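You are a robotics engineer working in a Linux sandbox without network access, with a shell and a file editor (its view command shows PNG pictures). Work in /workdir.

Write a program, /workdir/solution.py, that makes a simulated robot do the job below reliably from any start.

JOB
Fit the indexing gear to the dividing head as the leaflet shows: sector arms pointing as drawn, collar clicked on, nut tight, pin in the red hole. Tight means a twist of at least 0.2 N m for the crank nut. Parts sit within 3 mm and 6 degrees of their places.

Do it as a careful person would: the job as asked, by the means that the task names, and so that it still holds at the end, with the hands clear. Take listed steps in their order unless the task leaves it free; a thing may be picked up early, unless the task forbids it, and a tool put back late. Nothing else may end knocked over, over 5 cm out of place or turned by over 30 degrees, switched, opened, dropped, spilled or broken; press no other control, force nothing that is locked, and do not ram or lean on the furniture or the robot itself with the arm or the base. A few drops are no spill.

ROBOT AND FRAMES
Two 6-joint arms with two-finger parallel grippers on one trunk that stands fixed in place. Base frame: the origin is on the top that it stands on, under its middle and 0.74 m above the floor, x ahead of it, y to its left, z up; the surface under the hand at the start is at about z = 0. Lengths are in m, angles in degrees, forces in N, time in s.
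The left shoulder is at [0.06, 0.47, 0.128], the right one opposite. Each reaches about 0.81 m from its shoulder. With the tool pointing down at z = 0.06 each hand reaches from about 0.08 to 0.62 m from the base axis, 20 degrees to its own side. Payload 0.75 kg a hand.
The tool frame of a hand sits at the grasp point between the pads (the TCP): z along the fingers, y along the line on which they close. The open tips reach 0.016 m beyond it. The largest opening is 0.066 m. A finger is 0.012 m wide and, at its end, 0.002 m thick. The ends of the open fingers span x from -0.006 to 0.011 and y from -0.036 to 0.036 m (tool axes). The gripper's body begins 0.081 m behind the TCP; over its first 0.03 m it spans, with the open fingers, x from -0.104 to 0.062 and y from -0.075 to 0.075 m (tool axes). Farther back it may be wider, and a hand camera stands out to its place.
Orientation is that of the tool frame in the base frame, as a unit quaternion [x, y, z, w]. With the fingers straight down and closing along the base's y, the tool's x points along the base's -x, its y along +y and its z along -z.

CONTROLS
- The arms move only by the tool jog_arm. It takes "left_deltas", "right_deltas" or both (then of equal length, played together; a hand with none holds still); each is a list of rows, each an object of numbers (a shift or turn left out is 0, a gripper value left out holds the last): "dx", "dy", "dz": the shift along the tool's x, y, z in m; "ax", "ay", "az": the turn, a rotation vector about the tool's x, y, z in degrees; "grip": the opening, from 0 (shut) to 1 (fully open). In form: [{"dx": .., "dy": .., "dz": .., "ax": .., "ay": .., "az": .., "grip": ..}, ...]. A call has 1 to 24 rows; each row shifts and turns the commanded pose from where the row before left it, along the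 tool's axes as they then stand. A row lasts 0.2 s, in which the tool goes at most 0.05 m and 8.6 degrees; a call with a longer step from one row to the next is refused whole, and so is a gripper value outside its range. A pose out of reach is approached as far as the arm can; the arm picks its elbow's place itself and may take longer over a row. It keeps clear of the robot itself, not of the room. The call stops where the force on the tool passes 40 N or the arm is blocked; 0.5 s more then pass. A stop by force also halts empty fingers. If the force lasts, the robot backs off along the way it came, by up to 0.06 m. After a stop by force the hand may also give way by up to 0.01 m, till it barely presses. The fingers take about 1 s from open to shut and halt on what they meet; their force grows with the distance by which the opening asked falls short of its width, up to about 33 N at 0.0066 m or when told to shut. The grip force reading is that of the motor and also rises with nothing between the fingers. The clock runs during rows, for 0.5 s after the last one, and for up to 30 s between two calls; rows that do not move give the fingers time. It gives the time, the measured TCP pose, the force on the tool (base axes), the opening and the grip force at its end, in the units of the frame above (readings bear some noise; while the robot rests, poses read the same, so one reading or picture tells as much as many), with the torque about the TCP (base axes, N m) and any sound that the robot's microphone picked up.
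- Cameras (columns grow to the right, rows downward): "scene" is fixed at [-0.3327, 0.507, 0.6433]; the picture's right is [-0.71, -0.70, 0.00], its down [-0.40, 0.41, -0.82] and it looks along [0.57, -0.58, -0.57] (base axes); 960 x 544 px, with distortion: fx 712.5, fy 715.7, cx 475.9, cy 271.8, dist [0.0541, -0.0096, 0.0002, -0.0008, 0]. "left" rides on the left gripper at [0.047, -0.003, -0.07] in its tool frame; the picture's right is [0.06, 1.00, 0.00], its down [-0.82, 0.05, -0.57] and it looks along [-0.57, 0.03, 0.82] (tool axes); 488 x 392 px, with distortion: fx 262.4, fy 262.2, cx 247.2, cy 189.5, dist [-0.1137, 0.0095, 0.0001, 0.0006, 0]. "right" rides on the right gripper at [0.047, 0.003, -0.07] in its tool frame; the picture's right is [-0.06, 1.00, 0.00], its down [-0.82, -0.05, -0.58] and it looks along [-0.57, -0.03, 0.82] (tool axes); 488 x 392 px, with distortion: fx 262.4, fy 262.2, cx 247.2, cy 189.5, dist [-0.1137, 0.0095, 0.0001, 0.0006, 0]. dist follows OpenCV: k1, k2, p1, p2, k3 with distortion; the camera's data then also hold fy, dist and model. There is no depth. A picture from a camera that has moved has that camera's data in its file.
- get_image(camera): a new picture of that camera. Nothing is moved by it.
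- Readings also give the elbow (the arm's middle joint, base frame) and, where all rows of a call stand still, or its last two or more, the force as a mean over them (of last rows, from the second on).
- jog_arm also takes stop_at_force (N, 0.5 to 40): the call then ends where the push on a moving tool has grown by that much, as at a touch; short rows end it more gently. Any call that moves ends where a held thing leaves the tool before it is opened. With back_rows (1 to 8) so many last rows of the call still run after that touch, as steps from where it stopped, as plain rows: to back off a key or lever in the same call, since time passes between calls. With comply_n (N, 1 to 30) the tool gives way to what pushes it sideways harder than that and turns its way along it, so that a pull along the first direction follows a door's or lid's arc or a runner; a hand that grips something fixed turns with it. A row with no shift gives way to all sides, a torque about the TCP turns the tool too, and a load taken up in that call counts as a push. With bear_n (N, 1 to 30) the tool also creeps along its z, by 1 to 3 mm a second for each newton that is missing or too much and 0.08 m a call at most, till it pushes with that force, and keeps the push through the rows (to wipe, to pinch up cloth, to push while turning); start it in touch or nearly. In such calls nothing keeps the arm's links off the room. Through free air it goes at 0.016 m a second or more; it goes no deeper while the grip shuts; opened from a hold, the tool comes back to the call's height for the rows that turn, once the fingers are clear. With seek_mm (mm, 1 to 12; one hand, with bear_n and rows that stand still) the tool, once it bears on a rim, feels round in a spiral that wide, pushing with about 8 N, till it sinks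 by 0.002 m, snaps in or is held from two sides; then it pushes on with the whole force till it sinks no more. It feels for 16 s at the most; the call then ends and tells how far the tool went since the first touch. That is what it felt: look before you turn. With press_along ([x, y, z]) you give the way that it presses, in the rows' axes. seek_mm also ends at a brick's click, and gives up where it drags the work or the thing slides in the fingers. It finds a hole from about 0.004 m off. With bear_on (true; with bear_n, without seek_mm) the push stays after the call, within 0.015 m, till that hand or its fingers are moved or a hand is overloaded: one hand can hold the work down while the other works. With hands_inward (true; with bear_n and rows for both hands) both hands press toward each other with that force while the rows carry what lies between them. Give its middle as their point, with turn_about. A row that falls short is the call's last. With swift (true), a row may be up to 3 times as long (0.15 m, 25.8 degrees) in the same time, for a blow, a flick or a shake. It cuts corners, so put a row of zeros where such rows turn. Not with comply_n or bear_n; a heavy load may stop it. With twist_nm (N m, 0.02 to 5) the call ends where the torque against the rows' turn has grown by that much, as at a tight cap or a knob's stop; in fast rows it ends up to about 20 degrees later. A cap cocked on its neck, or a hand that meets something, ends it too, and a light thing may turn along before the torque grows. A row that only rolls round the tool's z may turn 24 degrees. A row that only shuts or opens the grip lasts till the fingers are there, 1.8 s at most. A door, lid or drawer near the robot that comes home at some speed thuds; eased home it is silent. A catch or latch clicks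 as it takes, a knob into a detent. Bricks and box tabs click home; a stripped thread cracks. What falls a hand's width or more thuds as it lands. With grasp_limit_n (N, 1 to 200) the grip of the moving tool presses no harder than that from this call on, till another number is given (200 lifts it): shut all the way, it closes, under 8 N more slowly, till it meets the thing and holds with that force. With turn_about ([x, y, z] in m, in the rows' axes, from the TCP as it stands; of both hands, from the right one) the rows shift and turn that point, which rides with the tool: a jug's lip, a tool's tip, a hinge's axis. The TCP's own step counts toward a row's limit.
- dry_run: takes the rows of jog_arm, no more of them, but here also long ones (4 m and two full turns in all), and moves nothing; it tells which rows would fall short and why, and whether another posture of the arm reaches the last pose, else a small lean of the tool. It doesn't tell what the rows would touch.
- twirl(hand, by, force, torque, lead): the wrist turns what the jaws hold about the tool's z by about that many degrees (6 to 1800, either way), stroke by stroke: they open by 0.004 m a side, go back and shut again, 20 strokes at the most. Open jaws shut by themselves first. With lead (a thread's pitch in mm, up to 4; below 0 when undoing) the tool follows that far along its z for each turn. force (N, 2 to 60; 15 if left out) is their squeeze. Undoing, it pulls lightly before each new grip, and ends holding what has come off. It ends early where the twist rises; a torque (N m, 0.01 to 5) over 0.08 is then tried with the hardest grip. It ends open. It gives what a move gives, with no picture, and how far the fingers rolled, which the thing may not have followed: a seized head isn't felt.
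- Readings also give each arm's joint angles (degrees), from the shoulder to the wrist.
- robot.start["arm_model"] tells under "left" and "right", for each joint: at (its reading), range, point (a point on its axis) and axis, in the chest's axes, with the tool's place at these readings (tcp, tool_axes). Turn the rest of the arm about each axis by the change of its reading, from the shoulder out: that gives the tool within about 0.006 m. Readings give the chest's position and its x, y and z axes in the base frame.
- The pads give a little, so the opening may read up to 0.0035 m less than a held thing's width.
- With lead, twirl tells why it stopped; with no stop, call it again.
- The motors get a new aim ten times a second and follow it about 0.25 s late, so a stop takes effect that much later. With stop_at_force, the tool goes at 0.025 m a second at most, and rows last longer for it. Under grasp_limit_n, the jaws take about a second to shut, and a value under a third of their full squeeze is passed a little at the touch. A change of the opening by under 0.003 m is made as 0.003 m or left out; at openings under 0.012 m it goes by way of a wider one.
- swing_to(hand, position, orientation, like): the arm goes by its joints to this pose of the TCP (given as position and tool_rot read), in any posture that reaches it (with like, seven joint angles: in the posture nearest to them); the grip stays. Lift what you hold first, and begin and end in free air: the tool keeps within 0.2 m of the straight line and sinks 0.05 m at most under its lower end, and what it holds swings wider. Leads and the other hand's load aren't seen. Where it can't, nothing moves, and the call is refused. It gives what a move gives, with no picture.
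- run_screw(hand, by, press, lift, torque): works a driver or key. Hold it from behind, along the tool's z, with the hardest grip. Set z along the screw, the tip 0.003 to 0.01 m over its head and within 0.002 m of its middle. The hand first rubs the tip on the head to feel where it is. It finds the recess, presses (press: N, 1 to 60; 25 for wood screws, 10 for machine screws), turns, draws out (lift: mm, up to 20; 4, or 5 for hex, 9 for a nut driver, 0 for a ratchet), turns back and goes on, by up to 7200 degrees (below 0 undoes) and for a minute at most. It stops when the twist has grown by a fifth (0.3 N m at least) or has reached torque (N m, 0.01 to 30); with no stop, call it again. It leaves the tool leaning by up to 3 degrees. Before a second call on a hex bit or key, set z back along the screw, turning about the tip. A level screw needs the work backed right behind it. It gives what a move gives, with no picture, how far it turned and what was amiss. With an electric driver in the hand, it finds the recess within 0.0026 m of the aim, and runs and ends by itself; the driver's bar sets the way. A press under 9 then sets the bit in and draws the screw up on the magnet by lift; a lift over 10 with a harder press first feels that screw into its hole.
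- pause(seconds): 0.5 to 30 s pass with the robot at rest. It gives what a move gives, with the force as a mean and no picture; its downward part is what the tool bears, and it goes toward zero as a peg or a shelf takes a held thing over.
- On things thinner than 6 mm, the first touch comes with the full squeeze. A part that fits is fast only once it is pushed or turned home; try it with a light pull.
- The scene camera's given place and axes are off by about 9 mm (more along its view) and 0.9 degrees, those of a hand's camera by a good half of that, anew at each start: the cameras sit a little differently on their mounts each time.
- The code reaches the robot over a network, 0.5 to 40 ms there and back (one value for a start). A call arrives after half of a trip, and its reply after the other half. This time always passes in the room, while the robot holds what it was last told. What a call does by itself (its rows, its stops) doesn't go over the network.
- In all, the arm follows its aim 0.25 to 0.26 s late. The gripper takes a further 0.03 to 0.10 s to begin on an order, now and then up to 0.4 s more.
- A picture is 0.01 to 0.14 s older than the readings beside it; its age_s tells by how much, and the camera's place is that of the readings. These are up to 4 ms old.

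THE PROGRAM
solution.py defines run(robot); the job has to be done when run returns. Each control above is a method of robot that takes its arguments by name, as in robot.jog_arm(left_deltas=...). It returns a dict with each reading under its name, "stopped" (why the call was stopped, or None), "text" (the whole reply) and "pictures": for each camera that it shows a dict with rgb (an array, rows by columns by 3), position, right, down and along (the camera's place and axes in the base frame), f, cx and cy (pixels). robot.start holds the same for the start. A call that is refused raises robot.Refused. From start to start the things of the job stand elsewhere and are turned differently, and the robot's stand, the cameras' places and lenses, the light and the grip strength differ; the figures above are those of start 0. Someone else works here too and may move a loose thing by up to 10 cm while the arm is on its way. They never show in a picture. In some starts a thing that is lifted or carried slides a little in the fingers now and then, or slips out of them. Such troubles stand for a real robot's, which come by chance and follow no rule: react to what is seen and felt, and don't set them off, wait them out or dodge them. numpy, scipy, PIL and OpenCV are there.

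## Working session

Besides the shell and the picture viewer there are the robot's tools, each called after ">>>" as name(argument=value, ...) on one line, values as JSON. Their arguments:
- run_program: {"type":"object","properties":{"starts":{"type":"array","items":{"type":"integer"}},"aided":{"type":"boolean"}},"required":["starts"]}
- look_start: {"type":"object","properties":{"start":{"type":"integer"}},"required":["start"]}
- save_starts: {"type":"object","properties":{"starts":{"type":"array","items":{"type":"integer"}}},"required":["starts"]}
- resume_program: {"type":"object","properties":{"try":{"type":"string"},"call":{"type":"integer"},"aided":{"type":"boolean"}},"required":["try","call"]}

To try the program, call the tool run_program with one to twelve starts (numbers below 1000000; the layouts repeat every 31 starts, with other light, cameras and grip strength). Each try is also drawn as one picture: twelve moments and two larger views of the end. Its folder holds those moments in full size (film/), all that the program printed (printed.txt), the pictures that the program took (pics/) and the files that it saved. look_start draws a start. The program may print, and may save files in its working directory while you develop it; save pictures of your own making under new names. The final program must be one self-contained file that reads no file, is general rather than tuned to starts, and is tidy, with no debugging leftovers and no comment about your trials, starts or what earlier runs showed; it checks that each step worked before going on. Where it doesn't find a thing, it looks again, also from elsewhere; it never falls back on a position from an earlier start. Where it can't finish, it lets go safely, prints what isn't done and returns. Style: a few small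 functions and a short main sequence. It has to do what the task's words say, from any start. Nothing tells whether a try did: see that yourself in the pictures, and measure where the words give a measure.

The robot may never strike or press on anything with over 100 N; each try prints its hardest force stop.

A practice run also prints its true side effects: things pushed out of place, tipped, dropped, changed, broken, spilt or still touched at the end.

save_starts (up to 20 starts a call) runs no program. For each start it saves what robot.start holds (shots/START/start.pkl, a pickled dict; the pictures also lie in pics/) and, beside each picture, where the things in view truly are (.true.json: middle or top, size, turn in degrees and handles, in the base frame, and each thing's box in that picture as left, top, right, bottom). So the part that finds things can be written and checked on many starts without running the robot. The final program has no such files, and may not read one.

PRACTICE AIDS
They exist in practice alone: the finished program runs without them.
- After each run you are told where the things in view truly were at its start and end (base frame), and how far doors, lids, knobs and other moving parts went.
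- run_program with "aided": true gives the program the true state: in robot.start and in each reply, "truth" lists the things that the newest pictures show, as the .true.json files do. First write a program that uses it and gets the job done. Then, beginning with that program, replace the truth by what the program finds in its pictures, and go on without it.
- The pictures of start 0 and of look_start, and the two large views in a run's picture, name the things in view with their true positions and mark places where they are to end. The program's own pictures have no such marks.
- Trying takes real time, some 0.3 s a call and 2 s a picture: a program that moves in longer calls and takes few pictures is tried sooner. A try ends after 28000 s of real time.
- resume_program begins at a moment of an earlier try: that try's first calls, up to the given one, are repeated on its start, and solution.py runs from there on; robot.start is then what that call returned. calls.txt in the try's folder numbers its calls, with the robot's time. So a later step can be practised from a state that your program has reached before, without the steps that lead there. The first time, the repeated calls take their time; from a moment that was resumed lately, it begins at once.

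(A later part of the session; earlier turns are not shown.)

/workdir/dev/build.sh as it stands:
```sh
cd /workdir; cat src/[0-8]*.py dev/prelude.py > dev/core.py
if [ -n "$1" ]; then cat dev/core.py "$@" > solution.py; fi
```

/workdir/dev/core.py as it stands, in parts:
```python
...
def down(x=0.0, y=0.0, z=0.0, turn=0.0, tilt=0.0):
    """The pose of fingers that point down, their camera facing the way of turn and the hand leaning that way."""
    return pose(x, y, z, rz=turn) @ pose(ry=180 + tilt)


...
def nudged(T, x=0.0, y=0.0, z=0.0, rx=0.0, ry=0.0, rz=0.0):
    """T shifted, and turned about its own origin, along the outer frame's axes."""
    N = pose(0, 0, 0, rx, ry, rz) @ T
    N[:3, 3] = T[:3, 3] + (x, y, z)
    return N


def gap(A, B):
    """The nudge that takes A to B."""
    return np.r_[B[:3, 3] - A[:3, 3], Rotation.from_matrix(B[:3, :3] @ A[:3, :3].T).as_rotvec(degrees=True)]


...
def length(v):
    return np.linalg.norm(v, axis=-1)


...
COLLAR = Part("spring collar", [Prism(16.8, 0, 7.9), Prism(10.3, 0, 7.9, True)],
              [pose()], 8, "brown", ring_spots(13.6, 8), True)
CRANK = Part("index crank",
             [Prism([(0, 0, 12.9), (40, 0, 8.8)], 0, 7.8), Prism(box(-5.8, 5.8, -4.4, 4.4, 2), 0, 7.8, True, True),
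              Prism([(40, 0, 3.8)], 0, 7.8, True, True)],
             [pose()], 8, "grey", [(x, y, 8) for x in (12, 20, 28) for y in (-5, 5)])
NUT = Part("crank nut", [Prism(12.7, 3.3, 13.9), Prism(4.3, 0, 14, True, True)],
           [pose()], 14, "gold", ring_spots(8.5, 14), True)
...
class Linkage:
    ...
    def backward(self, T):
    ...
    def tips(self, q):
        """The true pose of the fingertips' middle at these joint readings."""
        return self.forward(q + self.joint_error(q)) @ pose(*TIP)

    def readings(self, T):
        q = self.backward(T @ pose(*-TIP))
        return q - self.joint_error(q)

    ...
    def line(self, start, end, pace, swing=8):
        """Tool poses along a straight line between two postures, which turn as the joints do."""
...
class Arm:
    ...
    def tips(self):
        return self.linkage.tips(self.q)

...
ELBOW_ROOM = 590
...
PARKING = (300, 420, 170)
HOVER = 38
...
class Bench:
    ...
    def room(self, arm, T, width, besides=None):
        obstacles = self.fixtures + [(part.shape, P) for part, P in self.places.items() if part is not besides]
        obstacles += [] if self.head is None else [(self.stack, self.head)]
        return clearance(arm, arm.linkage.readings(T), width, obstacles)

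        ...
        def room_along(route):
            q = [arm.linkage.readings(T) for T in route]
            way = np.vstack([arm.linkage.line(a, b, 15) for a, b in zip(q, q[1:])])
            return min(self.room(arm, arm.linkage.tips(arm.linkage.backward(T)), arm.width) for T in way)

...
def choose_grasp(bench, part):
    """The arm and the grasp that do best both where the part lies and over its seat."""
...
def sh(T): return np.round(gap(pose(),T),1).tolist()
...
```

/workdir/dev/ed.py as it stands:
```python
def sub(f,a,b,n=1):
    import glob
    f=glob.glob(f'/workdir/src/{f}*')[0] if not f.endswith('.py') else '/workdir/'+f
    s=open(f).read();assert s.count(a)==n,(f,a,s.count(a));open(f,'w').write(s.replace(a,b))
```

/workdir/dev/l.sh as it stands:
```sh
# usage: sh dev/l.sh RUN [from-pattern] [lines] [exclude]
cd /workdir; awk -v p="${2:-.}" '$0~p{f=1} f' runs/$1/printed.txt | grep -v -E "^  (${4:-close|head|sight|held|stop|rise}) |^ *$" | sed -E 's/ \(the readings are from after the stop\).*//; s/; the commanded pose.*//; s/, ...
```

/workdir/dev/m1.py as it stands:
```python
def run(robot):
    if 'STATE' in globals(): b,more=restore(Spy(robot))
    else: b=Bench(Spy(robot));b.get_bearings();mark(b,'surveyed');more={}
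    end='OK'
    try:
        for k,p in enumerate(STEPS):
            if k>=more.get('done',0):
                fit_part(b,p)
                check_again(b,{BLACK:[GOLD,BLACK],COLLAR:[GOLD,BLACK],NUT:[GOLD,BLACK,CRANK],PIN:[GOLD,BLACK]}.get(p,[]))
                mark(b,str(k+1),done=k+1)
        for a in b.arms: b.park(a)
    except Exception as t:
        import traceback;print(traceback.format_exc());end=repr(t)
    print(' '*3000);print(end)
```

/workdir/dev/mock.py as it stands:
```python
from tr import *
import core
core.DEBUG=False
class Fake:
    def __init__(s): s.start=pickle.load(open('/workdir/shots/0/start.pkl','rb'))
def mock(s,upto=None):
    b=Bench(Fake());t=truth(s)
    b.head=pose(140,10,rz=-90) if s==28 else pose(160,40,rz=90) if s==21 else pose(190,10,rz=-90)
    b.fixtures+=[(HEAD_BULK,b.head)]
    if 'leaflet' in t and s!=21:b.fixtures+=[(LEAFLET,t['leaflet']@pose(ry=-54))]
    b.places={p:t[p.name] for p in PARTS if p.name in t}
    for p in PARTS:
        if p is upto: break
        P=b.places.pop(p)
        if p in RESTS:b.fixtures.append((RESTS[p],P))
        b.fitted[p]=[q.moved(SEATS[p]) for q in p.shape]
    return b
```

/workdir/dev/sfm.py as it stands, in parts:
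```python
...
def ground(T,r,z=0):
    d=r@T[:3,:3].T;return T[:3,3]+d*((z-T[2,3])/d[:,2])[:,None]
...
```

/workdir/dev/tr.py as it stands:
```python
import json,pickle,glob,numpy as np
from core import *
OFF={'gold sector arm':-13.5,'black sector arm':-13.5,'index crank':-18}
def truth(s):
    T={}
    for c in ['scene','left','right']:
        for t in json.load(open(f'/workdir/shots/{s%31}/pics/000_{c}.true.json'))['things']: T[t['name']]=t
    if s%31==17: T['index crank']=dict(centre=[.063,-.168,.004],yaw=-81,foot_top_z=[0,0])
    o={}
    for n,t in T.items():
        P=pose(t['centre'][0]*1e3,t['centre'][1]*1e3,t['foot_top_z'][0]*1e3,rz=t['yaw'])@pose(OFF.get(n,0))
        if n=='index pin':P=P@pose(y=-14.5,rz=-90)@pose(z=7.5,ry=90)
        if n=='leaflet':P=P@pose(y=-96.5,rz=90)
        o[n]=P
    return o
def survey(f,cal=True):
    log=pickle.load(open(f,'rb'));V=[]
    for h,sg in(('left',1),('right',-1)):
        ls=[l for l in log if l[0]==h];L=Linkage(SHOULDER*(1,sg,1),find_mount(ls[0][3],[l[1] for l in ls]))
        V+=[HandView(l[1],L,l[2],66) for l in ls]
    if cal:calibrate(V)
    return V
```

```bash
cd /workdir && cat > /tmp/e.py <<'E'
from ed import sub
sub('60','''        """Moves up, across and down, as low as keeps the arm clear."""
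        def vias(T, z):
            inward = (0, -arm.sign) * np.maximum(np.abs(T[1, 3]) - 200, 0).repeat(2)
            return [nudged(T, *share * inward, max(z - T[2, 3], 0)) for share in (0, 1)]
''','''        """Moves up, across and down, as low as keeps the arm clear, and if need be by way of open ground."""
        def vias(T, z):
            above = nudged(T, z=max(z - T[2, 3], 0))
            return [above], [above, nudged(above, *OPEN_GROUND * (1, arm.sign) - T[:2, 3])]
''')
sub('60','''        routes = ([arm.tips, A, B, goal] for z in heights for A, B in product(vias(arm.tips, z), vias(goal, z)))
''','''        routes = ([arm.tips, *out, *back[::-1], goal]
                  for z in heights for out, back in product(vias(arm.tips, z), vias(goal, z)))
''')
sub('60','''PARKING = (300, 420, 170)''','''PARKING, OPEN_GROUND = np.array([300, 420, 170]), np.array([250, 160])''')
sub('60','''down(*PARKING * np.array([1, arm.sign, 1]))''','''down(*PARKING * (1, arm.sign, 1))''')
sub('60','''        enough = min(15, self.room(arm, arm.tips, arm.width), self.room(arm, goal, arm.width)) - 2''','''        needed = min(15, self.room(arm, arm.tips, arm.width), self.room(arm, goal, arm.width)) - 2''')
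sub('60','''room_along(route) > enough)''','''room_along(route) > needed)''')
E
./py /tmp/e.py; sh dev/build.sh; (./py dev/plan.py $(seq 0 2 30) > /tmp/a.txt &  ./py dev/plan.py $(seq 1 2 30) > /tmp/b.txt; wait); cat /tmp/a.txt /tmp/b.txt | sort -n | grep -v '\[\]' | grep way
```

```text
3 2 ['crank nut to0: the left arm has no clear way']
5 2 ['crank nut to0: the left arm has no clear way']
6 2 ['crank nut to0: the left arm has no clear way']
12 3 ['spring collar to0: the left arm has no clear way', 'crank nut to0: the left arm has no clear way']
14 2 ['index crank to0: the right arm has no clear way', 'index pin makeshift 15 lean 0']
19 2 ['crank nut to0: the left arm has no clear way']
21 2 ['black sector arm from: the left arm has no clear way']
28 3 ['crank nut makeshift 36 lean 10', 'crank nut to0: the left arm has no clear way', 'index pin makeshift 13 lean 9']
30 3 ['spring collar makeshift 13 lean 13', 'crank nut to0: the left arm has no clear way']
```

```bash
cd /workdir && cat > /tmp/t.py <<'E'
from mock import *
for s,p in ((3,NUT),(12,COLLAR),(12,NUT),(14,CRANK)):
    b=mock(s,p);a,g=choose_grasp(b,p);T=nudged(b.places[p]@g,z=HOVER)
    print(sh(T),a.linkage.readings(T),b.room(a,T,66))
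    S=down(*PARKING*np.array([1,a.sign,1]));print('park',b.room(a,S,66))
    for z in (80,170):
        B=nudged(T,z=max(z-T[2,3],0));H=nudged(B,*OPEN_GROUND*(1,a.sign)-B[:2,3])
        for P,Q in ((S,B),(S,H),(H,B)):
            print(z,[round(b.room(a,a.linkage.tips(a.linkage.backward(X)),66)) for X in a.linkage.line(a.linkage.readings(P),a.linkage.readings(Q),25)])
E
./py /tmp/t.py
```

```text
[159.0, 298.0, 42.0, 83.1, 159.7, -0.0] [-60.  -19.3 144.6   0.   54.7  -5. ] 12.260986106799237
park 77.10185033367787
80 [77, 67, 56, 43, 30, 17, 6, -2, -7, -8]
80 [77, 69, 62, 57, 55, 56, 60, 66, 75, 78, 71, 63, 56]
80 [56, 56, 56, 56, 53, 34, 13, -8]
170 [77, 65, 51, 36, 19, 3, -12, -23, -30]
170 [77, 68, 60, 54, 52, 52, 55, 61, 69, 80, 92, 104]
170 [104, 87, 68, 48, 29, 9, -11, -30]
[6.0, 121.0, 40.5, 166.9, 67.4, -0.0] [-99.1   8.3 114.   -0.   57.7  36.9] 11.992299060669083
park 77.10185033367787
80 [77, 66, 52, 38, 23, 10, -2, -9, -12, -11, -6, 4, 17, 32, 48, 54, 31, 13, 7]
80 [77, 72, 68, 63, 60, 57, 55, 54, 54, 55, 57, 60, 63, 68, 73, 79, 77, 73, 69, 65, 60, 56]
80 [56, 56, 48, 48, 46, 44, 46, 32, 18, 8, 7]
170 [77, 65, 52, 37, 22, 7, -5, -14, -19, -20, -16, -9, 1, 14, 29, 45, 45, 23, 6]
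170 [77, 72, 67, 62, 58, 55, 52, 51, 50, 50, 51, 53, 56, 60, 64, 70, 75, 82, 89, 97, 105]
170 [105, 98, 91, 86, 83, 81, 74, 54, 35, 18, 6]
[161.0, 342.0, 42.0, 78.9, 161.8, -0.0] [-51.7 -27.2 150.5  -0.   56.7   0.3] -9.695369446021232
park 77.10185033367787
80 [77, 68, 57, 45, 30, 15, 0, -15, -27]
80 [77, 69, 62, 57, 55, 56, 60, 66, 75, 79, 71, 64, 56]
80 [56, 56, 56, 60, 58, 41, 23, 6, -11, -27]
170 [77, 66, 52, 36, 17, -4, -24, -44]
170 [77, 68, 60, 54, 52, 52, 55, 61, 69, 80, 92, 103]
170 [103, 88, 70, 52, 34, 17, 0, -16, -30, -44]
[18.9, -290.1, 40.0, -119.3, 134.8, 0.0] [102.5 -22.  147.2  -0.   54.8  19.5] -11.770475654123175
park 77.10185033367787
80 [77, 67, 55, 39, 21, 1, -21, -42, -61, -74, -80, -78, -69, -54, -36]
80 [77, 69, 62, 57, 55, 56, 59, 66, 74, 85, 79, 71, 64]
80 [64, 64, 64, 64, 62, 45, 27, 10, -5, -19, -30, -36]
170 [77, 66, 52, 34, 14, -10, -34, -57, -76, -87, -91, -86, -75, -59]
170 [77, 68, 60, 54, 51, 51, 54, 60, 69, 79, 92, 107]
170 [107, 89, 71, 53, 35, 17, 0, -17, -32, -45, -55, -59]
```

```bash
cd /workdir && cat > /tmp/e.py <<'E'
from ed import sub
sub('60','''            return [above], [above, nudged(above, *OPEN_GROUND * (1, arm.sign) - T[:2, 3])]
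''','''            aside = nudged(above, *OPEN_GROUND * (1, arm.sign) - T[:2, 3])
            return [above], [aside], [above, aside]
''')
sub('60','''        needed = min(15, self.room(arm, arm.tips, arm.width), self.room(arm, goal, arm.width)) - 2
        routes = ([arm.tips, *out, *back[::-1], goal]
                  for z in heights for out, back in product(vias(arm.tips, z), vias(goal, z)))
        route = next((route for route in routes if room_along(route) > needed), None)
''','''        at_ends = min(self.room(arm, T, arm.width) for T in (arm.tips, goal))
        routes = [[arm.tips, *out, *back[::-1], goal]
                  for z in heights for out, back in product(vias(arm.tips, z), vias(goal, z))]
        route = next((route for needed in (min(13, at_ends - 2), min(3, at_ends - 4))
                      for route in routes if room_along(route) > needed), None)
''')
E
./py /tmp/e.py; sh dev/build.sh; (./py dev/plan.py $(seq 0 2 30) > /tmp/a.txt &  ./py dev/plan.py $(seq 1 2 30) > /tmp/b.txt; wait); cat /tmp/a.txt /tmp/b.txt | sort -n | grep -v '\[\]' | grep way
```

```text
(no output)
```

```bash
cd /workdir && cat > /tmp/e.py <<'E'
from ed import sub
sub('60','''        def room_along(route):
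            q = [arm.linkage.readings(T) for T in route]
            way = np.vstack([arm.linkage.line(a, b, 15) for a, b in zip(q, q[1:])])
            return min(self.room(arm, arm.linkage.tips(arm.linkage.backward(T)), arm.width) for T in way)

        at_ends = min(self.room(arm, T, arm.width) for T in (arm.tips, goal))
''','''        def has_room(T, margin):
            near_ends = min(room - 3 + length(gap(end, T)[:2]) / 8 for end, room in ends)
            return self.room(arm, T, arm.width) > min(margin, near_ends)

        def is_clear(route, margin):
            q = [arm.linkage.readings(T) for T in route]
            way = np.vstack([arm.linkage.line(a, b, 15) for a, b in zip(q, q[1:])])
            return all(has_room(arm.linkage.tips(arm.linkage.backward(T)), margin) for T in way)

        ends = [(T, self.room(arm, T, arm.width)) for T in (arm.tips, goal)]
''')
sub('60','''        route = next((route for needed in (min(13, at_ends - 2), min(3, at_ends - 4))
                      for route in routes if room_along(route) > needed), None)
''','''        route = next((route for margin in (13, 3) for route in routes if is_clear(route, margin)), None)
''')
sub('55','''ELBOW_ROOM = 590''','''ELBOW_ROOM = 595''')
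sub('55','''    distance = ELBOW_ROOM - np.abs(centres[:, 1])
''','''    distance = (ELBOW_ROOM - np.abs(centres[:, 1])) / 2.5 + radii[:, 0]
''')
E
./py /tmp/e.py; sh dev/build.sh; (./py dev/plan.py $(seq 0 2 30) > /tmp/a.txt &  ./py dev/plan.py $(seq 1 2 30) > /tmp/b.txt; wait); cat /tmp/a.txt /tmp/b.txt | sort -n | grep -v '\[\]'; sh dev/build.sh dev/m1.py
```

```text
0 2 ['index pin makeshift 6 lean 9']
1 2 ['index pin makeshift 12 lean 0']
2 2 ['index pin makeshift 16 lean 0']
4 2 ['index pin makeshift 24 lean 0']
7 2 ['index crank makeshift 7 lean 0', 'index pin makeshift 42 lean 0']
11 2 ['index pin makeshift 11 lean 0']
14 2 ['index pin makeshift 15 lean 0']
15 2 ['index pin makeshift 64 lean 0']
16 2 ['index crank makeshift 5 lean 9']
18 3 ['index pin makeshift 0 lean 13']
20 2 ['index pin makeshift 17 lean 0']
23 2 ['index pin makeshift 12 lean 9']
27 2 ['index pin makeshift 34 lean 0']
28 2 ['index pin makeshift 13 lean 9']
30 3 ['spring collar makeshift 13 lean 13']
```

>>> run_program(starts=[12,13,14,15,16,17,18,19,20,21,22,23], aided=true)

```text
start 12: the program ran to its end; ended at 1190 s after 588 calls; force stops 0; side effects: none; picture: runs/038_start12/film.png
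truly, at the start (base frame, m): index plate middle [0.29, 0.143, 0.027], turned -57.0 degrees; gold sector arm middle [0.322, -0.224, 0.022], turned -94.0 degrees; black sector arm middle [0.316, -0.304, 0.022], turned -94.0 degrees; index crank middle [0.104, -0.194, 0.004], turned 132.0 degrees; index pin middle [0.208, -0.331, 0.008], turned 16.0 degrees; spring collar middle [0.006, 0.121, 0.004], turned 134.0 degrees; crank nut middle [0.161, 0.342, 0.007], turned -172.0 degrees; leaflet middle [0.501, 0.011, 0.133], turned -87.0 degrees; disc rest middle [0.29, 0.143, 0.012], turned -92.0 degrees; arm rest middle [0.319, -0.261, 0.008], turned -94.0 degrees; pin block middle [0.11, -0.3, 0.015], turned -90.0 degrees
truly, at the end (base frame, m): index plate middle [0.19, 0.01, 0.059], turned -91.0 degrees; gold sector arm middle [0.181, 0.0, 0.067], turned -135.0 degrees; black sector arm middle [0.18, 0.02, 0.071], turned 135.0 degrees; index crank middle [0.189, -0.008, 0.082], turned -93.0 degrees; index pin middle [0.208, -0.331, 0.008], turned 16.0 degrees; spring collar middle [0.19, 0.01, 0.074], turned 179.0 degrees; crank nut middle [0.19, 0.01, 0.093], turned 146.0 degrees; pin block middle [0.11, -0.3, 0.015], turned -90.0 degrees; arm rest middle [0.324, -0.257, 0.008], turned -94.0 degrees; disc rest middle [0.29, 0.143, 0.012], turned -91.0 degrees
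                                                                                                                                                                                                                                                                                                                                                                                                                                                                                                                                                                                                                                                                                                                                                                                                                                                                                                                                                                                                                                                                                                                                                                                                                                                                                                                                                                                                                                                                                                                                                                                                                                                                                                                                                                                                                                                                                                                                                                                                                                                                                                                                                                                                                                                                                                                                                                                                                                                                                                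                                                      
Trouble('the index pin could not be put on')

start 13: the program ran to its end; ended at 678 s after 357 calls; force stops 3, the hardest at 40 N; side effects: none; picture: runs/038_start13/film.png
truly, at the start (base frame, m): index plate middle [0.293, 0.197, 0.027], turned -50.0 degrees; gold sector arm middle [0.345, -0.172, 0.022], turned -88.0 degrees; black sector arm middle [0.348, -0.252, 0.022], turned -88.0 degrees; index crank middle [0.29, 0.095, 0.004], turned 160.0 degrees; index pin middle [0.037, -0.121, 0.008], turned 107.0 degrees; spring collar middle [0.098, -0.054, 0.004], turned -89.0 degrees; crank nut middle [0.179, 0.164, 0.007], turned -133.0 degrees; leaflet middle [0.491, -0.027, 0.133], turned -89.0 degrees; disc rest middle [0.293, 0.197, 0.012], turned -85.0 degrees; arm rest middle [0.346, -0.209, 0.008], turned -88.0 degrees; pin block middle [0.11, -0.3, 0.015], turned -90.0 degrees
truly, at the end (base frame, m): index plate middle [0.19, 0.01, 0.059], turned -90.0 degrees; gold sector arm middle [0.201, 0.018, 0.067], turned 36.0 degrees; index crank middle [0.29, 0.095, 0.004], turned 160.0 degrees; index pin middle [0.037, -0.121, 0.008], turned 107.0 degrees; spring collar middle [0.098, -0.054, 0.004], turned -89.0 degrees; crank nut middle [0.179, 0.164, 0.007], turned -133.0 degrees; disc rest middle [0.293, 0.197, 0.012], turned -85.0 degrees; leaflet middle [0.491, -0.027, 0.133], turned -89.0 degrees; pin block middle [0.11, -0.3, 0.015], turned -90.0 degrees
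                                                                                                                                                                                                                                                                                                                                                                                                                                                                                                                                                                                                                                                                                                                                                                                                                                                                                                                                                                                                                                                                                                                                                                                                                                                                                                                                                                                                                                                                                                                                                                                                                                                                                                                                                                                                                                                                                                                                                                                                                                                                                                                                                                                                                                                                                                                                                                                                                                                                                                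                                                  
Trouble('the black sector arm does not go home')

start 14: the program did not end by itself; ended at 68 s after 53 calls; force stops 0; side effects: none; picture: runs/038_start14/film.png
truly, at the start (base frame, m): index plate middle [0.315, 0.153, 0.027], turned -81.0 degrees; gold sector arm middle [0.266, -0.223, 0.022], turned -70.0 degrees; black sector arm middle [0.293, -0.298, 0.022], turned -70.0 degrees; index crank middle [0.017, -0.306, 0.004], turned -97.0 degrees; index pin middle [0.035, -0.096, 0.008], turned -4.0 degrees; spring collar middle [0.304, 0.02, 0.004], turned 16.0 degrees; crank nut middle [0.183, 0.119, 0.007], turned 95.0 degrees; leaflet middle [0.515, 0.118, 0.133], turned -90.0 degrees; disc rest middle [0.315, 0.153, 0.012], turned -116.0 degrees; arm rest middle [0.278, -0.257, 0.008], turned -70.0 degrees; pin block middle [0.11, -0.3, 0.015], turned -90.0 degrees
truly, at the end (base frame, m): index plate middle [0.315, 0.153, 0.027], turned -81.0 degrees; gold sector arm middle [0.266, -0.223, 0.022], turned -70.0 degrees; black sector arm middle [0.293, -0.298, 0.022], turned -70.0 degrees; index crank middle [0.017, -0.306, 0.004], turned -97.0 degrees; index pin middle [0.035, -0.096, 0.008], turned -4.0 degrees; spring collar middle [0.304, 0.02, 0.004], turned 16.0 degrees; crank nut middle [0.183, 0.119, 0.007], turned 95.0 degrees; arm rest middle [0.278, -0.257, 0.008], turned -70.0 degrees; pin block middle [0.11, -0.3, 0.015], turned -90.0 degrees; disc rest middle [0.315, 0.153, 0.012], turned -116.0 degrees; leaflet middle [0.515, 0.118, 0.133], turned -90.0 degrees
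mount [-0.3  1.  -7.3 -0.1 -0.   0.5] 0.98
mount [-2.5 -4.  10.  -0.   0.  -0.2] 0.98
calibrate 22684 0.2931694685898477 [-0.29, -0.31, 0.44, 0.76, 1.05, 2.43, 0.12, 0.05, -0.06, -0.07, 0.31, 0.39, 0.38, 0.28, 0.0, -0.87, -0.44, 0.27, 2.33, 1.78, 0.08, 0.11, -0.07, -0.02, 0.1, 0.11, -0.31, -0.08, -0.04, -0.0]

start 15: the program ran to its end; ended at 1230 s after 674 calls; force stops 2, the hardest at 61 N; side effects: none; picture: runs/038_start15/film.png
truly, at the start (base frame, m): index plate middle [0.313, 0.132, 0.027], turned -68.0 degrees; gold sector arm middle [0.187, -0.139, 0.022], turned -126.0 degrees; black sector arm middle [0.14, -0.204, 0.022], turned -126.0 degrees; index crank middle [0.37, -0.043, 0.004], turned -23.0 degrees; index pin middle [0.322, -0.163, 0.008], turned 147.0 degrees; spring collar middle [0.12, 0.141, 0.004], turned 61.0 degrees; crank nut middle [-0.001, 0.249, 0.007], turned -93.0 degrees; disc rest middle [0.313, 0.132, 0.012], turned -103.0 degrees; leaflet middle [0.524, 0.049, 0.133], turned -88.0 degrees; arm rest middle [0.165, -0.168, 0.008], turned -126.0 degrees; pin block middle [0.11, -0.3, 0.015], turned -90.0 degrees
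truly, at the end (base frame, m): index plate middle [0.19, 0.01, 0.059], turned -91.0 degrees; gold sector arm middle [0.18, 0.001, 0.067], turned -136.0 degrees; black sector arm middle [0.18, 0.02, 0.071], turned 134.0 degrees; index crank middle [0.189, -0.008, 0.082], turned -92.0 degrees; index pin middle [0.188, -0.03, 0.083], turned 141.0 degrees; spring collar middle [0.19, 0.01, 0.074], turned 48.0 degrees; crank nut middle [0.19, 0.01, 0.093], turned -72.0 degrees; pin block middle [0.11, -0.3, 0.015], turned -90.0 degrees; disc rest middle [0.313, 0.132, 0.012], turned -103.0 degrees; arm rest middle [0.169, -0.164, 0.008], turned -128.0 degrees; leaflet middle [0.524, 0.049, 0.133], turned -88.0 degrees
                                                                                                                                                                                                                                                                                                                                                                                                                                                                                                                                                                                                                                                                                                                                                                                                                                                                                                                                                                                                                                                                                                                                                                                                                                                                                                                                                                                                                                                                                                                                                                                                                                                                                                                                         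                                                                                                                                                                                                                                                                                                                                                                                                                                                                                                                                                                                                                                                                                                                                                                                                                                                       
OK

start 16: the program ran to its end; ended at 1251 s after 621 calls; force stops 0; side effects: none; picture: runs/038_start16/film.png
truly, at the start (base frame, m): index plate middle [0.128, 0.213, 0.027], turned -19.0 degrees; gold sector arm middle [0.255, -0.243, 0.022], turned -88.0 degrees; black sector arm middle [0.257, -0.323, 0.022], turned -88.0 degrees; index crank middle [0.362, -0.155, 0.004], turned -179.0 degrees; index pin middle [0.206, -0.121, 0.008], turned -52.0 degrees; spring collar middle [0.291, -0.014, 0.004], turned -124.0 degrees; crank nut middle [0.306, 0.092, 0.007], turned -14.0 degrees; leaflet middle [0.459, 0.099, 0.133], turned -93.0 degrees; arm rest middle [0.256, -0.279, 0.008], turned -88.0 degrees; pin block middle [0.11, -0.3, 0.015], turned -90.0 degrees; disc rest middle [0.128, 0.213, 0.012], turned -54.0 degrees
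truly, at the end (base frame, m): index plate middle [0.19, 0.01, 0.059], turned -91.0 degrees; gold sector arm middle [0.18, 0.0, 0.067], turned -136.0 degrees; black sector arm middle [0.18, 0.02, 0.071], turned 134.0 degrees; index crank middle [0.19, -0.008, 0.082], turned -92.0 degrees; index pin middle [0.189, -0.03, 0.083], turned 151.0 degrees; spring collar middle [0.19, 0.01, 0.074], turned -151.0 degrees; crank nut middle [0.19, 0.01, 0.093], turned -37.0 degrees; arm rest middle [0.26, -0.274, 0.008], turned -88.0 degrees; pin block middle [0.11, -0.3, 0.015], turned -90.0 degrees; disc rest middle [0.128, 0.213, 0.012], turned -54.0 degrees; leaflet middle [0.459, 0.099, 0.133], turned -93.0 degrees
                                                                                                                                                                                                                                                                                                                                                                                                                                                                                                                                                                                                                                                                                                                                                                                                                                                                                                                                                                                                                                                                                                                                                                                                                                                                                                                                                                                                                                                                                                                                                                                                                                                                                                                                             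                                                                                                                                                                                                                                                                                                                                                                                                                                                                                                                                                                                                                                                                                                                                                                                                                                                   
OK

start 17: the program ran to its end; ended at 215 s after 129 calls; force stops 0; side effects: none; picture: runs/038_start17/film.png
truly, at the start (base frame, m): index plate middle [0.207, 0.205, 0.027], turned -34.0 degrees; gold sector arm middle [0.238, -0.224, 0.022], turned -103.0 degrees; black sector arm middle [0.22, -0.302, 0.022], turned -103.0 degrees; index pin middle [0.073, -0.178, 0.017], turned 85.0 degrees; spring collar middle [0.285, 0.088, 0.004], turned -94.0 degrees; crank nut middle [0.027, 0.241, 0.007], turned -146.0 degrees; leaflet middle [0.503, -0.005, 0.133], turned -83.0 degrees; disc rest middle [0.207, 0.205, 0.012], turned -69.0 degrees; arm rest middle [0.229, -0.259, 0.008], turned -103.0 degrees; pin block middle [0.11, -0.3, 0.015], turned -90.0 degrees
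truly, at the end (base frame, m): index plate middle [0.324, 0.216, 0.003], turned -30.0 degrees; gold sector arm middle [0.238, -0.224, 0.022], turned -103.0 degrees; black sector arm middle [0.22, -0.302, 0.022], turned -103.0 degrees; index pin middle [0.073, -0.178, 0.017], turned 85.0 degrees; spring collar middle [0.285, 0.088, 0.004], turned -94.0 degrees; crank nut middle [0.027, 0.241, 0.007], turned -146.0 degrees; disc rest middle [0.207, 0.205, 0.012], turned -69.0 degrees; arm rest middle [0.229, -0.259, 0.008], turned -103.0 degrees; pin block middle [0.11, -0.3, 0.015], turned -90.0 degrees; leaflet middle [0.503, -0.005, 0.133], turned -83.0 degrees
                                                                                                                                                                                                                                                                                                                                                                                                                                                                                                                                                                                                                                                                                                                                                                                                                                                                                                                                                                                                                                                                                                                                                                                                                                                                                                                                                                                                                                                                                                                                                                                                                                                                                                                                                                                             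                                                                                                                                                                                                                                                                                                                                                                                                                                                                                                                                                                                                                                                                                                                                                       
Trouble('the left arm was stopped on its way')

start 18: the program ran to its end; ended at 1419 s after 716 calls; force stops 0; side effects: none; picture: runs/038_start18/film.png
truly, at the start (base frame, m): index plate middle [0.189, 0.238, 0.027], turned -58.0 degrees; gold sector arm middle [0.275, -0.211, 0.022], turned -110.0 degrees; black sector arm middle [0.248, -0.286, 0.022], turned -110.0 degrees; index crank middle [0.168, -0.162, 0.004], turned -125.0 degrees; index pin middle [0.271, -0.04, 0.008], turned 179.0 degrees; spring collar middle [0.006, -0.159, 0.004], turned 27.0 degrees; crank nut middle [0.058, 0.232, 0.007], turned -56.0 degrees; leaflet middle [0.383, 0.106, 0.133], turned -93.0 degrees; disc rest middle [0.189, 0.238, 0.012], turned -93.0 degrees; arm rest middle [0.263, -0.245, 0.008], turned -110.0 degrees; pin block middle [0.11, -0.3, 0.015], turned -90.0 degrees
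truly, at the end (base frame, m): index plate middle [0.19, 0.01, 0.059], turned -90.0 degrees; gold sector arm middle [0.18, 0.0, 0.067], turned -136.0 degrees; black sector arm middle [0.181, 0.02, 0.071], turned 134.0 degrees; index crank middle [0.19, -0.008, 0.082], turned -90.0 degrees; index pin middle [0.19, -0.03, 0.083], turned 7.0 degrees; spring collar middle [0.19, 0.01, 0.074], turned -1.0 degrees; crank nut middle [0.19, 0.01, 0.093], turned -31.0 degrees; arm rest middle [0.263, -0.244, 0.008], turned -110.0 degrees; disc rest middle [0.189, 0.238, 0.012], turned -93.0 degrees; pin block middle [0.11, -0.3, 0.015], turned -90.0 degrees; leaflet middle [0.386, 0.106, 0.133], turned -92.0 degrees
                                                                                                                                                                                                                                                                                                                                                                                                                                                                                                                                                                                                                                                                                                                                                                                                                                                                                                                                                                                                                                                                                                                                                                                                                                                                                                                                                                                                                                                                                                                                                                                                                                                                                                                                               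                                                                                                                                                                                                                                                                                                                                                                                                                                                                                                                                                                                                                                                                                                                                                                                                                                                 
OK

start 19: the program ran to its end; ended at 888 s after 455 calls; force stops 0; side effects: dv keeper is still touched; picture: runs/038_start19/film.png
truly, at the start (base frame, m): index plate middle [0.228, 0.205, 0.027], turned -38.0 degrees; gold sector arm middle [0.274, -0.187, 0.022], turned -56.0 degrees; black sector arm middle [0.319, -0.253, 0.022], turned -56.0 degrees; index crank middle [0.056, 0.148, 0.004], turned 114.0 degrees; index pin middle [0.04, -0.15, 0.008], turned -43.0 degrees; spring collar middle [0.338, 0.083, 0.004], turned 115.0 degrees; crank nut middle [0.058, 0.273, 0.007], turned 131.0 degrees; leaflet middle [0.503, -0.062, 0.133], turned -89.0 degrees; disc rest middle [0.228, 0.205, 0.012], turned -73.0 degrees; arm rest middle [0.295, -0.217, 0.008], turned -56.0 degrees; pin block middle [0.11, -0.3, 0.015], turned -90.0 degrees
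truly, at the end (base frame, m): index plate middle [0.19, 0.01, 0.059], turned -89.0 degrees; gold sector arm middle [0.18, 0.0, 0.067], turned -135.0 degrees; black sector arm middle [0.18, 0.019, 0.071], turned 136.0 degrees; index crank middle [0.056, 0.148, 0.004], turned 114.0 degrees; index pin middle [0.04, -0.15, 0.008], turned -43.0 degrees; spring collar middle [0.19, 0.01, 0.074], turned 93.0 degrees; crank nut middle [0.058, 0.273, 0.007], turned 131.0 degrees; disc rest middle [0.228, 0.205, 0.012], turned -73.0 degrees; arm rest middle [0.295, -0.217, 0.008], turned -56.0 degrees; pin block middle [0.11, -0.3, 0.015], turned -90.0 degrees; leaflet middle [0.503, -0.062, 0.133], turned -89.0 degrees
                                                                                                                                                                                                                                                                                                                                                                                                                                                                                                                                                                                                                                                                                                                                                                                                                                                                                                                                                                                                                                                                                                                                                                                                                                                                                                                                                                                                                                                                                                                                                                                                                                                                                                                                           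                                                                                                                                                                                                                                                                                                                                                                                                                                                                                                                                                                                                                                                                                                                                                                                                          
Trouble('the spring collar does not go home')

start 20: the program ran to its end; ended at 1315 s after 664 calls; force stops 1, the hardest at 40 N; side effects: none; picture: runs/038_start20/film.png
truly, at the start (base frame, m): index plate middle [0.308, 0.15, 0.027], turned -23.0 degrees; gold sector arm middle [0.35, -0.196, 0.022], turned -97.0 degrees; black sector arm middle [0.34, -0.275, 0.022], turned -97.0 degrees; index crank middle [0.318, -0.05, 0.004], turned -10.0 degrees; index pin middle [0.221, -0.133, 0.008], turned -125.0 degrees; spring collar middle [0.326, 0.046, 0.004], turned -98.0 degrees; crank nut middle [0.108, 0.115, 0.007], turned -79.0 degrees; leaflet middle [0.494, 0.115, 0.133], turned -93.0 degrees; disc rest middle [0.308, 0.15, 0.012], turned -58.0 degrees; arm rest middle [0.345, -0.232, 0.008], turned -97.0 degrees; pin block middle [0.11, -0.3, 0.015], turned -90.0 degrees
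truly, at the end (base frame, m): index plate middle [0.19, 0.01, 0.059], turned -90.0 degrees; gold sector arm middle [0.18, 0.001, 0.067], turned -136.0 degrees; black sector arm middle [0.181, 0.02, 0.071], turned 135.0 degrees; index crank middle [0.19, -0.008, 0.082], turned -89.0 degrees; index pin middle [0.191, -0.03, 0.083], turned -89.0 degrees; spring collar middle [0.19, 0.01, 0.074], turned -125.0 degrees; crank nut middle [0.19, 0.01, 0.093], turned -89.0 degrees; arm rest middle [0.345, -0.232, 0.008], turned -97.0 degrees; pin block middle [0.11, -0.3, 0.015], turned -90.0 degrees; disc rest middle [0.308, 0.15, 0.012], turned -58.0 degrees; leaflet middle [0.494, 0.115, 0.133], turned -93.0 degrees
                                                                                                                                                                                                                                                                                                                                                                                                                                                                                                                                                                                                                                                                                                                                                                                                                                                                                                                                                                                                                                                                                                                                                                                                                                                                                                                                                                                                                                                                                                                                                                                                                                                                                                                                          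                                                                                                                                                                                                                                                                                                                                                                                                                                                                                                                                                                                                                                                                                                                                                                                                                                                      
OK

start 21: the program ran to its end; ended at 1115 s after 546 calls; force stops 0; side effects: none; picture: runs/038_start21/film.png
truly, at the start (base frame, m): index plate middle [0.191, -0.183, 0.027], turned 163.0 degrees; gold sector arm middle [0.04, 0.205, 0.022], turned 86.0 degrees; black sector arm middle [0.046, 0.285, 0.022], turned 86.0 degrees; index crank middle [0.121, 0.168, 0.004], turned 133.0 degrees; index pin middle [0.315, 0.323, 0.008], turned -97.0 degrees; spring collar middle [0.288, 0.124, 0.004], turned -119.0 degrees; crank nut middle [0.309, 0.035, 0.007], turned 30.0 degrees; pin block middle [0.24, 0.35, 0.015], turned 90.0 degrees; arm rest middle [0.043, 0.241, 0.008], turned 86.0 degrees; disc rest middle [0.191, -0.183, 0.012], turned 128.0 degrees
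truly, at the end (base frame, m): index plate middle [0.16, 0.04, 0.059], turned 89.0 degrees; gold sector arm middle [0.17, 0.049, 0.067], turned 44.0 degrees; black sector arm middle [0.169, 0.03, 0.071], turned -46.0 degrees; index crank middle [0.16, 0.058, 0.082], turned 89.0 degrees; index pin middle [0.161, 0.08, 0.083], turned 89.0 degrees; spring collar middle [0.16, 0.04, 0.074], turned -146.0 degrees; crank nut middle [0.16, 0.04, 0.093], turned 12.0 degrees; pin block middle [0.24, 0.35, 0.015], turned 90.0 degrees; disc rest middle [0.191, -0.183, 0.012], turned 128.0 degrees; arm rest middle [0.039, 0.246, 0.008], turned 90.0 degrees
                                                                                                                                                                                                                                                                                                                                                                                                                                                                                                                                                                                                                                                                                                                                                                                                                                                                                                                                                                                                                                                                                                                                                                                                                                                                                                                                                                                                                                                                                                                                                                                                                                                                                                                                                                                                               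                                                                                                                                                                                                                                                                                                                                                                                                                                                                                                                                                                                                                                                                                                                                                                                 
OK

start 22: the program ran to its end; ended at 1168 s after 558 calls; force stops 0; side effects: none; picture: runs/038_start22/film.png
truly, at the start (base frame, m): index plate middle [0.286, 0.243, 0.027], turned -88.0 degrees; gold sector arm middle [0.158, -0.131, 0.022], turned -65.0 degrees; black sector arm middle [0.193, -0.203, 0.022], turned -65.0 degrees; index crank middle [0.065, -0.227, 0.004], turned -30.0 degrees; index pin middle [0.285, -0.034, 0.008], turned 3.0 degrees; spring collar middle [0.037, 0.192, 0.004], turned 19.0 degrees; crank nut middle [0.092, 0.228, 0.007], turned -157.0 degrees; leaflet middle [0.47, -0.058, 0.133], turned -101.0 degrees; disc rest middle [0.286, 0.243, 0.012], turned -123.0 degrees; arm rest middle [0.174, -0.164, 0.008], turned -65.0 degrees; pin block middle [0.11, -0.3, 0.015], turned -90.0 degrees
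truly, at the end (base frame, m): index plate middle [0.19, 0.01, 0.059], turned -91.0 degrees; gold sector arm middle [0.181, 0.0, 0.067], turned -135.0 degrees; black sector arm middle [0.18, 0.02, 0.071], turned 135.0 degrees; index crank middle [0.19, -0.008, 0.082], turned -91.0 degrees; index pin middle [0.189, -0.03, 0.083], turned -90.0 degrees; spring collar middle [0.19, 0.01, 0.074], turned 24.0 degrees; crank nut middle [0.19, 0.01, 0.093], turned -144.0 degrees; disc rest middle [0.286, 0.243, 0.012], turned -123.0 degrees; pin block middle [0.11, -0.3, 0.015], turned -90.0 degrees; arm rest middle [0.175, -0.161, 0.008], turned -64.0 degrees; leaflet middle [0.47, -0.058, 0.133], turned -101.0 degrees
                                                                                                                                                                                                                                                                                                                                                                                                                                                                                                                                                                                                                                                                                                                                                                                                                                                                                                                                                                                                                                                                                                                                                                                                                                                                                                                                                                                                                                                                                                                                                                                                                                                                                                                                          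                                                                                                                                                                                                                                                                                                                                                                                                                                                                                                                                                                                                                                                                                                                                                                                                                                                      
OK

start 23: the program ran to its end; ended at 1366 s after 664 calls; force stops 0; side effects: none; picture: runs/038_start23/film.png
truly, at the start (base frame, m): index plate middle [0.131, 0.16, 0.027], turned -90.0 degrees; gold sector arm middle [0.183, -0.236, 0.022], turned -92.0 degrees; black sector arm middle [0.18, -0.316, 0.022], turned -92.0 degrees; index crank middle [0.3, -0.168, 0.004], turned -37.0 degrees; index pin middle [0.269, -0.054, 0.008], turned 161.0 degrees; spring collar middle [0.285, 0.121, 0.004], turned 156.0 degrees; crank nut middle [0.283, 0.178, 0.007], turned 127.0 degrees; leaflet middle [0.466, -0.034, 0.133], turned -87.0 degrees; disc rest middle [0.131, 0.16, 0.012], turned -125.0 degrees; arm rest middle [0.182, -0.272, 0.008], turned -92.0 degrees; pin block middle [0.11, -0.3, 0.015], turned -90.0 degrees
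truly, at the end (base frame, m): index plate middle [0.19, 0.01, 0.059], turned -90.0 degrees; gold sector arm middle [0.18, 0.001, 0.067], turned -136.0 degrees; black sector arm middle [0.181, 0.02, 0.071], turned 134.0 degrees; index crank middle [0.19, -0.008, 0.082], turned -90.0 degrees; index pin middle [0.19, -0.03, 0.083], turned -59.0 degrees; spring collar middle [0.19, 0.01, 0.074], turned 127.0 degrees; crank nut middle [0.19, 0.01, 0.093], turned 108.0 degrees; arm rest middle [0.183, -0.271, 0.008], turned -92.0 degrees; pin block middle [0.11, -0.3, 0.015], turned -90.0 degrees; disc rest middle [0.131, 0.16, 0.012], turned -125.0 degrees; leaflet middle [0.466, -0.034, 0.133], turned -87.0 degrees
                                                                                                                                                                                                                                                                                                                                                                                                                                                                                                                                                                                                                                                                                                                                                                                                                                                                                                                                                                                                                                                                                                                                                                                                                                                                                                                                                                                                                                                                                                                                                                                                                                                                                                                                          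                                                                                                                                                                                                                                                                                                                                                                                                                                                                                                                                                                                                                                                                                                                                                                                                                                                      
OK
```

```bash
cd /workdir; sh dev/l.sh 038_start12 "MARK 6" 14 "head|sight|rise"; echo; sh dev/l.sh 038_start13 "MARK 2" 30; echo; ls runs/038_start14 runs/038_start14/pics | head -20 | tr '\n' ' '; tail -3 runs/038_start14/calls.txt; free -m
```

```text
MARK 6 522
take index pin right [ 9.8 -12.1 154.7 40.9 46.7 -121. ] 28 20.9
 close 65 [-0.1 -0.2 -0. -0.2 -0. -1.6] 0.59
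 close 66 [ 0.1 0.2 0. -0.1 0. 0.2] 0.62
 close 67 [-0.2 -0.2 0. -0.1 0. 0.8] 0.7
 [536 jog_arm] right hand out of reach,approached as far as the arm can: row 2 (row 2: the arm would meet the robot's body; short by 0.006 m and 0.0 degrees)
 stop [ 10. -14. 154. 40. 48. -118.] [ 10. -11. 154. 39. 46. -119.]
the right arm was stopped on its way
take index pin right [ 10.2 -12.5 154.8 40.6 46.4 -119.8] 28 20.0
 close 68 [ 0.2 0.2 -0. -0.2 -0. -1.4] 0.69
 close 69 [ 0. 0.1 0. -0.1 0. 0.6] 0.67
 close 70 [ 0.1 -0.2 0. -0.1 0. 0. ] 0.62
 [549 jog_arm] right hand out of reach,approached as far as the arm can: row 2 (row 2: the arm would meet the robot's body; short by 0.006 m and 0.0 degrees)
 stop [ 10. -14. 154. 39. 48. -117.] [ 10. -11. 156. 42. 44. -121.]

MARK 2 149
take black right [ 39.1 11.4 115.1 0.9 51.3 167.5] 0 10.5
 [166 jog_arm] stopped in row 3 (right hand): the held thing left the tool
the right arm was stopped on its way
 inspect black [18,19] [0.1,-0,-3,1.9,-3.9,26.3] 0.68  
 come down 0.2 0
 peck 0 3.5 [ 0.8 -0.1 -0.4]
 inspect black [20,21] [0.3,0.1,-3.1,4.2,-2.3,-26.6] 0.65  gol(177,6,67|-162,0)
 come down 0.1 0
 peck 0 3.5 [ 0.4 -0.2 -2.3]
 inspect black [22,23] [0.3,-0.1,-3.1,4.5,-0.7,-55.6] 0.67  
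 come down 0.1 0
 peck 0 3.5 [-0.1 -0. -2.9]
 inspect black [24,25] [0.1,-0,-3.2,4.6,-1.7,-40] 0.61  gol(192,-4,67|-80,0)
 come down 0.0 0
 peck 0 3.5 [ 0.1 0.1 -0.2]
 inspect black [26,27] [0.3,0.1,-3.3,4.3,-0.9,-47] 0.66  gol(200,1,67|-40,0)
 come down -0.1 0
 peck 0 3.5 [ 0. -0.9 1.7]
 peck 1 3.5 [ 0.1 -0.8 1.8]
 peck 2 3.5 [ 0.1 -0.8 2.1]
 [296 jog_arm]  40 N
the right arm was stopped on its way
 inspect black [28,29] [0.5,-0.2,-3.4,3.3,-1.3,-46.7] 0.68  gol(200,1,67|-40,0)
 come down -0.2 0
 [315 jog_arm]  40 N
the right arm was stopped on its way
 inspect black [30,31] [0.3,0.1,-3.4,4,-1.7,-32.5] 0.64  gol(202,3,67|-29,0)
 come down -0.2 0
 [333 jog_arm]  40 N

runs/038_start14: calls.txt film film.png pics printed.txt solution.py survey.pkl  runs/038_start14/pics: 000_left.json 000_left.png 000_right.json 000_right.png 000_scene.json 000_scene.png 005_left.json 005_left.png 007_left.json 007_left.png 51 65.4 s get_image
52 67.5 s jog_arm
53 67.6 s get_image
               total        used        free      shared  buff/cache   available
Mem:            3984         352        2981          13         883        3631
Swap:              0           0           0
```

```bash
cd /workdir && sh dev/l.sh 038_start17 "MARK s" 24 "head|sight|rise"; echo; sh dev/l.sh 038_start19 "MARK 3" 14; echo; grep -h -E "probe|twist \[" runs/038*/printed.txt
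```

```text
MARK surveyed 51
take index plate left [-66.8 5. 122.8 2.8 51.9 -33.1] 0 53.6
 close 0 [-0.2 0.1 0.2 0.1 -0.4 0. ] 0.85
 close 1 [ 0. -0.1 0.1 -0. 0. 0. ] 0.86
 close 2 [-0.1 0.2 -0. -0. 0.1 0. ] 0.86
 [68 jog_arm] stopped in row 1 (left hand): the held thing left the tool
 stop [-67. 4. 122. 3. 54. -33.] [-67. 1. 120. 2. 58. -32.]
the left arm was stopped on its way
 inspect index plate [3,4] [0,-0,0,-0,0,-0] 0 
take index plate left [-67.7 3.6 124.6 2.8 51.5 -18.7] 0 -0.3
 close 5 [ 0.5 0.1 0.6 -0.3 -0.5 0.1] 0.85
 close 6 [-0.1 -0. -0. 0.1 0.2 0. ] 0.89
 close 7 [ 0.2 -0.2 0.2 -0.1 0.1 0. ] 0.88
 lay down [320,210,0,0,0,-30]
take index plate left [-41.8 13.7 116. 2.7 50.1 -26.7] 0 19.1
 close 8 [-0.7 -0.7 0.4 -0.7 -0.4 -0.3] 0.9
 close 9 [-0. -0.1 0.1 0. -0.2 0. ] 0.9
 close 10 [-0.1 0.2 0.2 0. -0. -0. ] 0.86
 held [ 0.8 0.3 0.2 0.1 0.4 -1. ] 0.11 36.0
 lost 11
the index plate has slipped
 lay down [380,360,0,0,0,-30]
 [129 jog_arm] stopped in row 1 (left hand): the held thing left the tool
 stop [-42. 10. 115. 3. 54. -26.] [-42. 6. 112. 4. 59. -27.]

MARK 3 199
take spring collar left [-55.2 32.9 83. 2.8 64.6 6.6] 0 40.1
 [221 jog_arm] stopped in row 11 (left hand): the held thing left the tool
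the left arm was stopped on its way
 inspect spring collar [29,30] [0,0,0,-0,0,0] 0    col(251,160,111|90,1)
take spring collar left [-61.1 31.3 86.7 -8.5 63.1 -84.1] 10 6.5
 lay down [320,210,0,0,0,-30]
take spring collar left [-45.5 15.2 112.8 2.8 52.5 -14.9] 0 19.7
 peek 38 [-0.2,0,1.3,0.1,-0.2,0.4] [([0.19,0.01,0.075],97,177,[0.071,0.08])]
 inspect spring collar [39,40] [-0.3,-0.3,0.2,-1.5,-0.7,-0] 0.92    
 come down -0.0 0
 inspect spring collar [41,42] [-0.3,-0.2,0,-0.8,-0.6,-0] 0.94    
 come down -0.0 0
 inspect spring collar [43,44] [-0.1,-0.3,0.1,-1.1,-0.4,-0] 0.94    

   twist [0.23, 0.34, 0.27, 0.25, 0.37, 0.36, 0.4] 2.6 89.5
   probe 32.9 [True, True, False]
   twist [-0.01, 0.04, 0.03, 0.02, 0.08, 0.02, 0.09] 0.3 89.5
   twist [0.3, 0.33, 0.34, 0.1, 0.2, 0.25, 0.23] 1.7 89.4
   probe 30.9 [True, True, False]
   twist [0.3, 0.4, 0.42, 0.35, 0.24, 0.29, 0.35] 1.8 89.7
   probe 33.3 [True, False]
   twist [0.07, 0.29, 0.31, 0.33, 0.21, 0.3, 0.25] 1.8 88.4
   probe 21.8 [True, True, False]
   twist [0.2, 0.31, 0.32, 0.31, 0.32, 0.27, 0.3] 2.4 92.0
   probe 33.5 [True, True, False]
   twist [0.32, 0.42, 0.36, 0.29, 0.24, 0.36, 0.24] 1.9 89.6
   probe 33.1 [True, True, False]
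   twist [0.22, 0.28, 0.25, 0.34, 0.36, 0.37, 0.41] 2.5 88.7
   probe 33.0 [True, False]
   twist [0.16, 0.28, 0.26, 0.33, 0.28, 0.26, 0.31] 2.2 89.0
   probe 32.9 [True, False]
```

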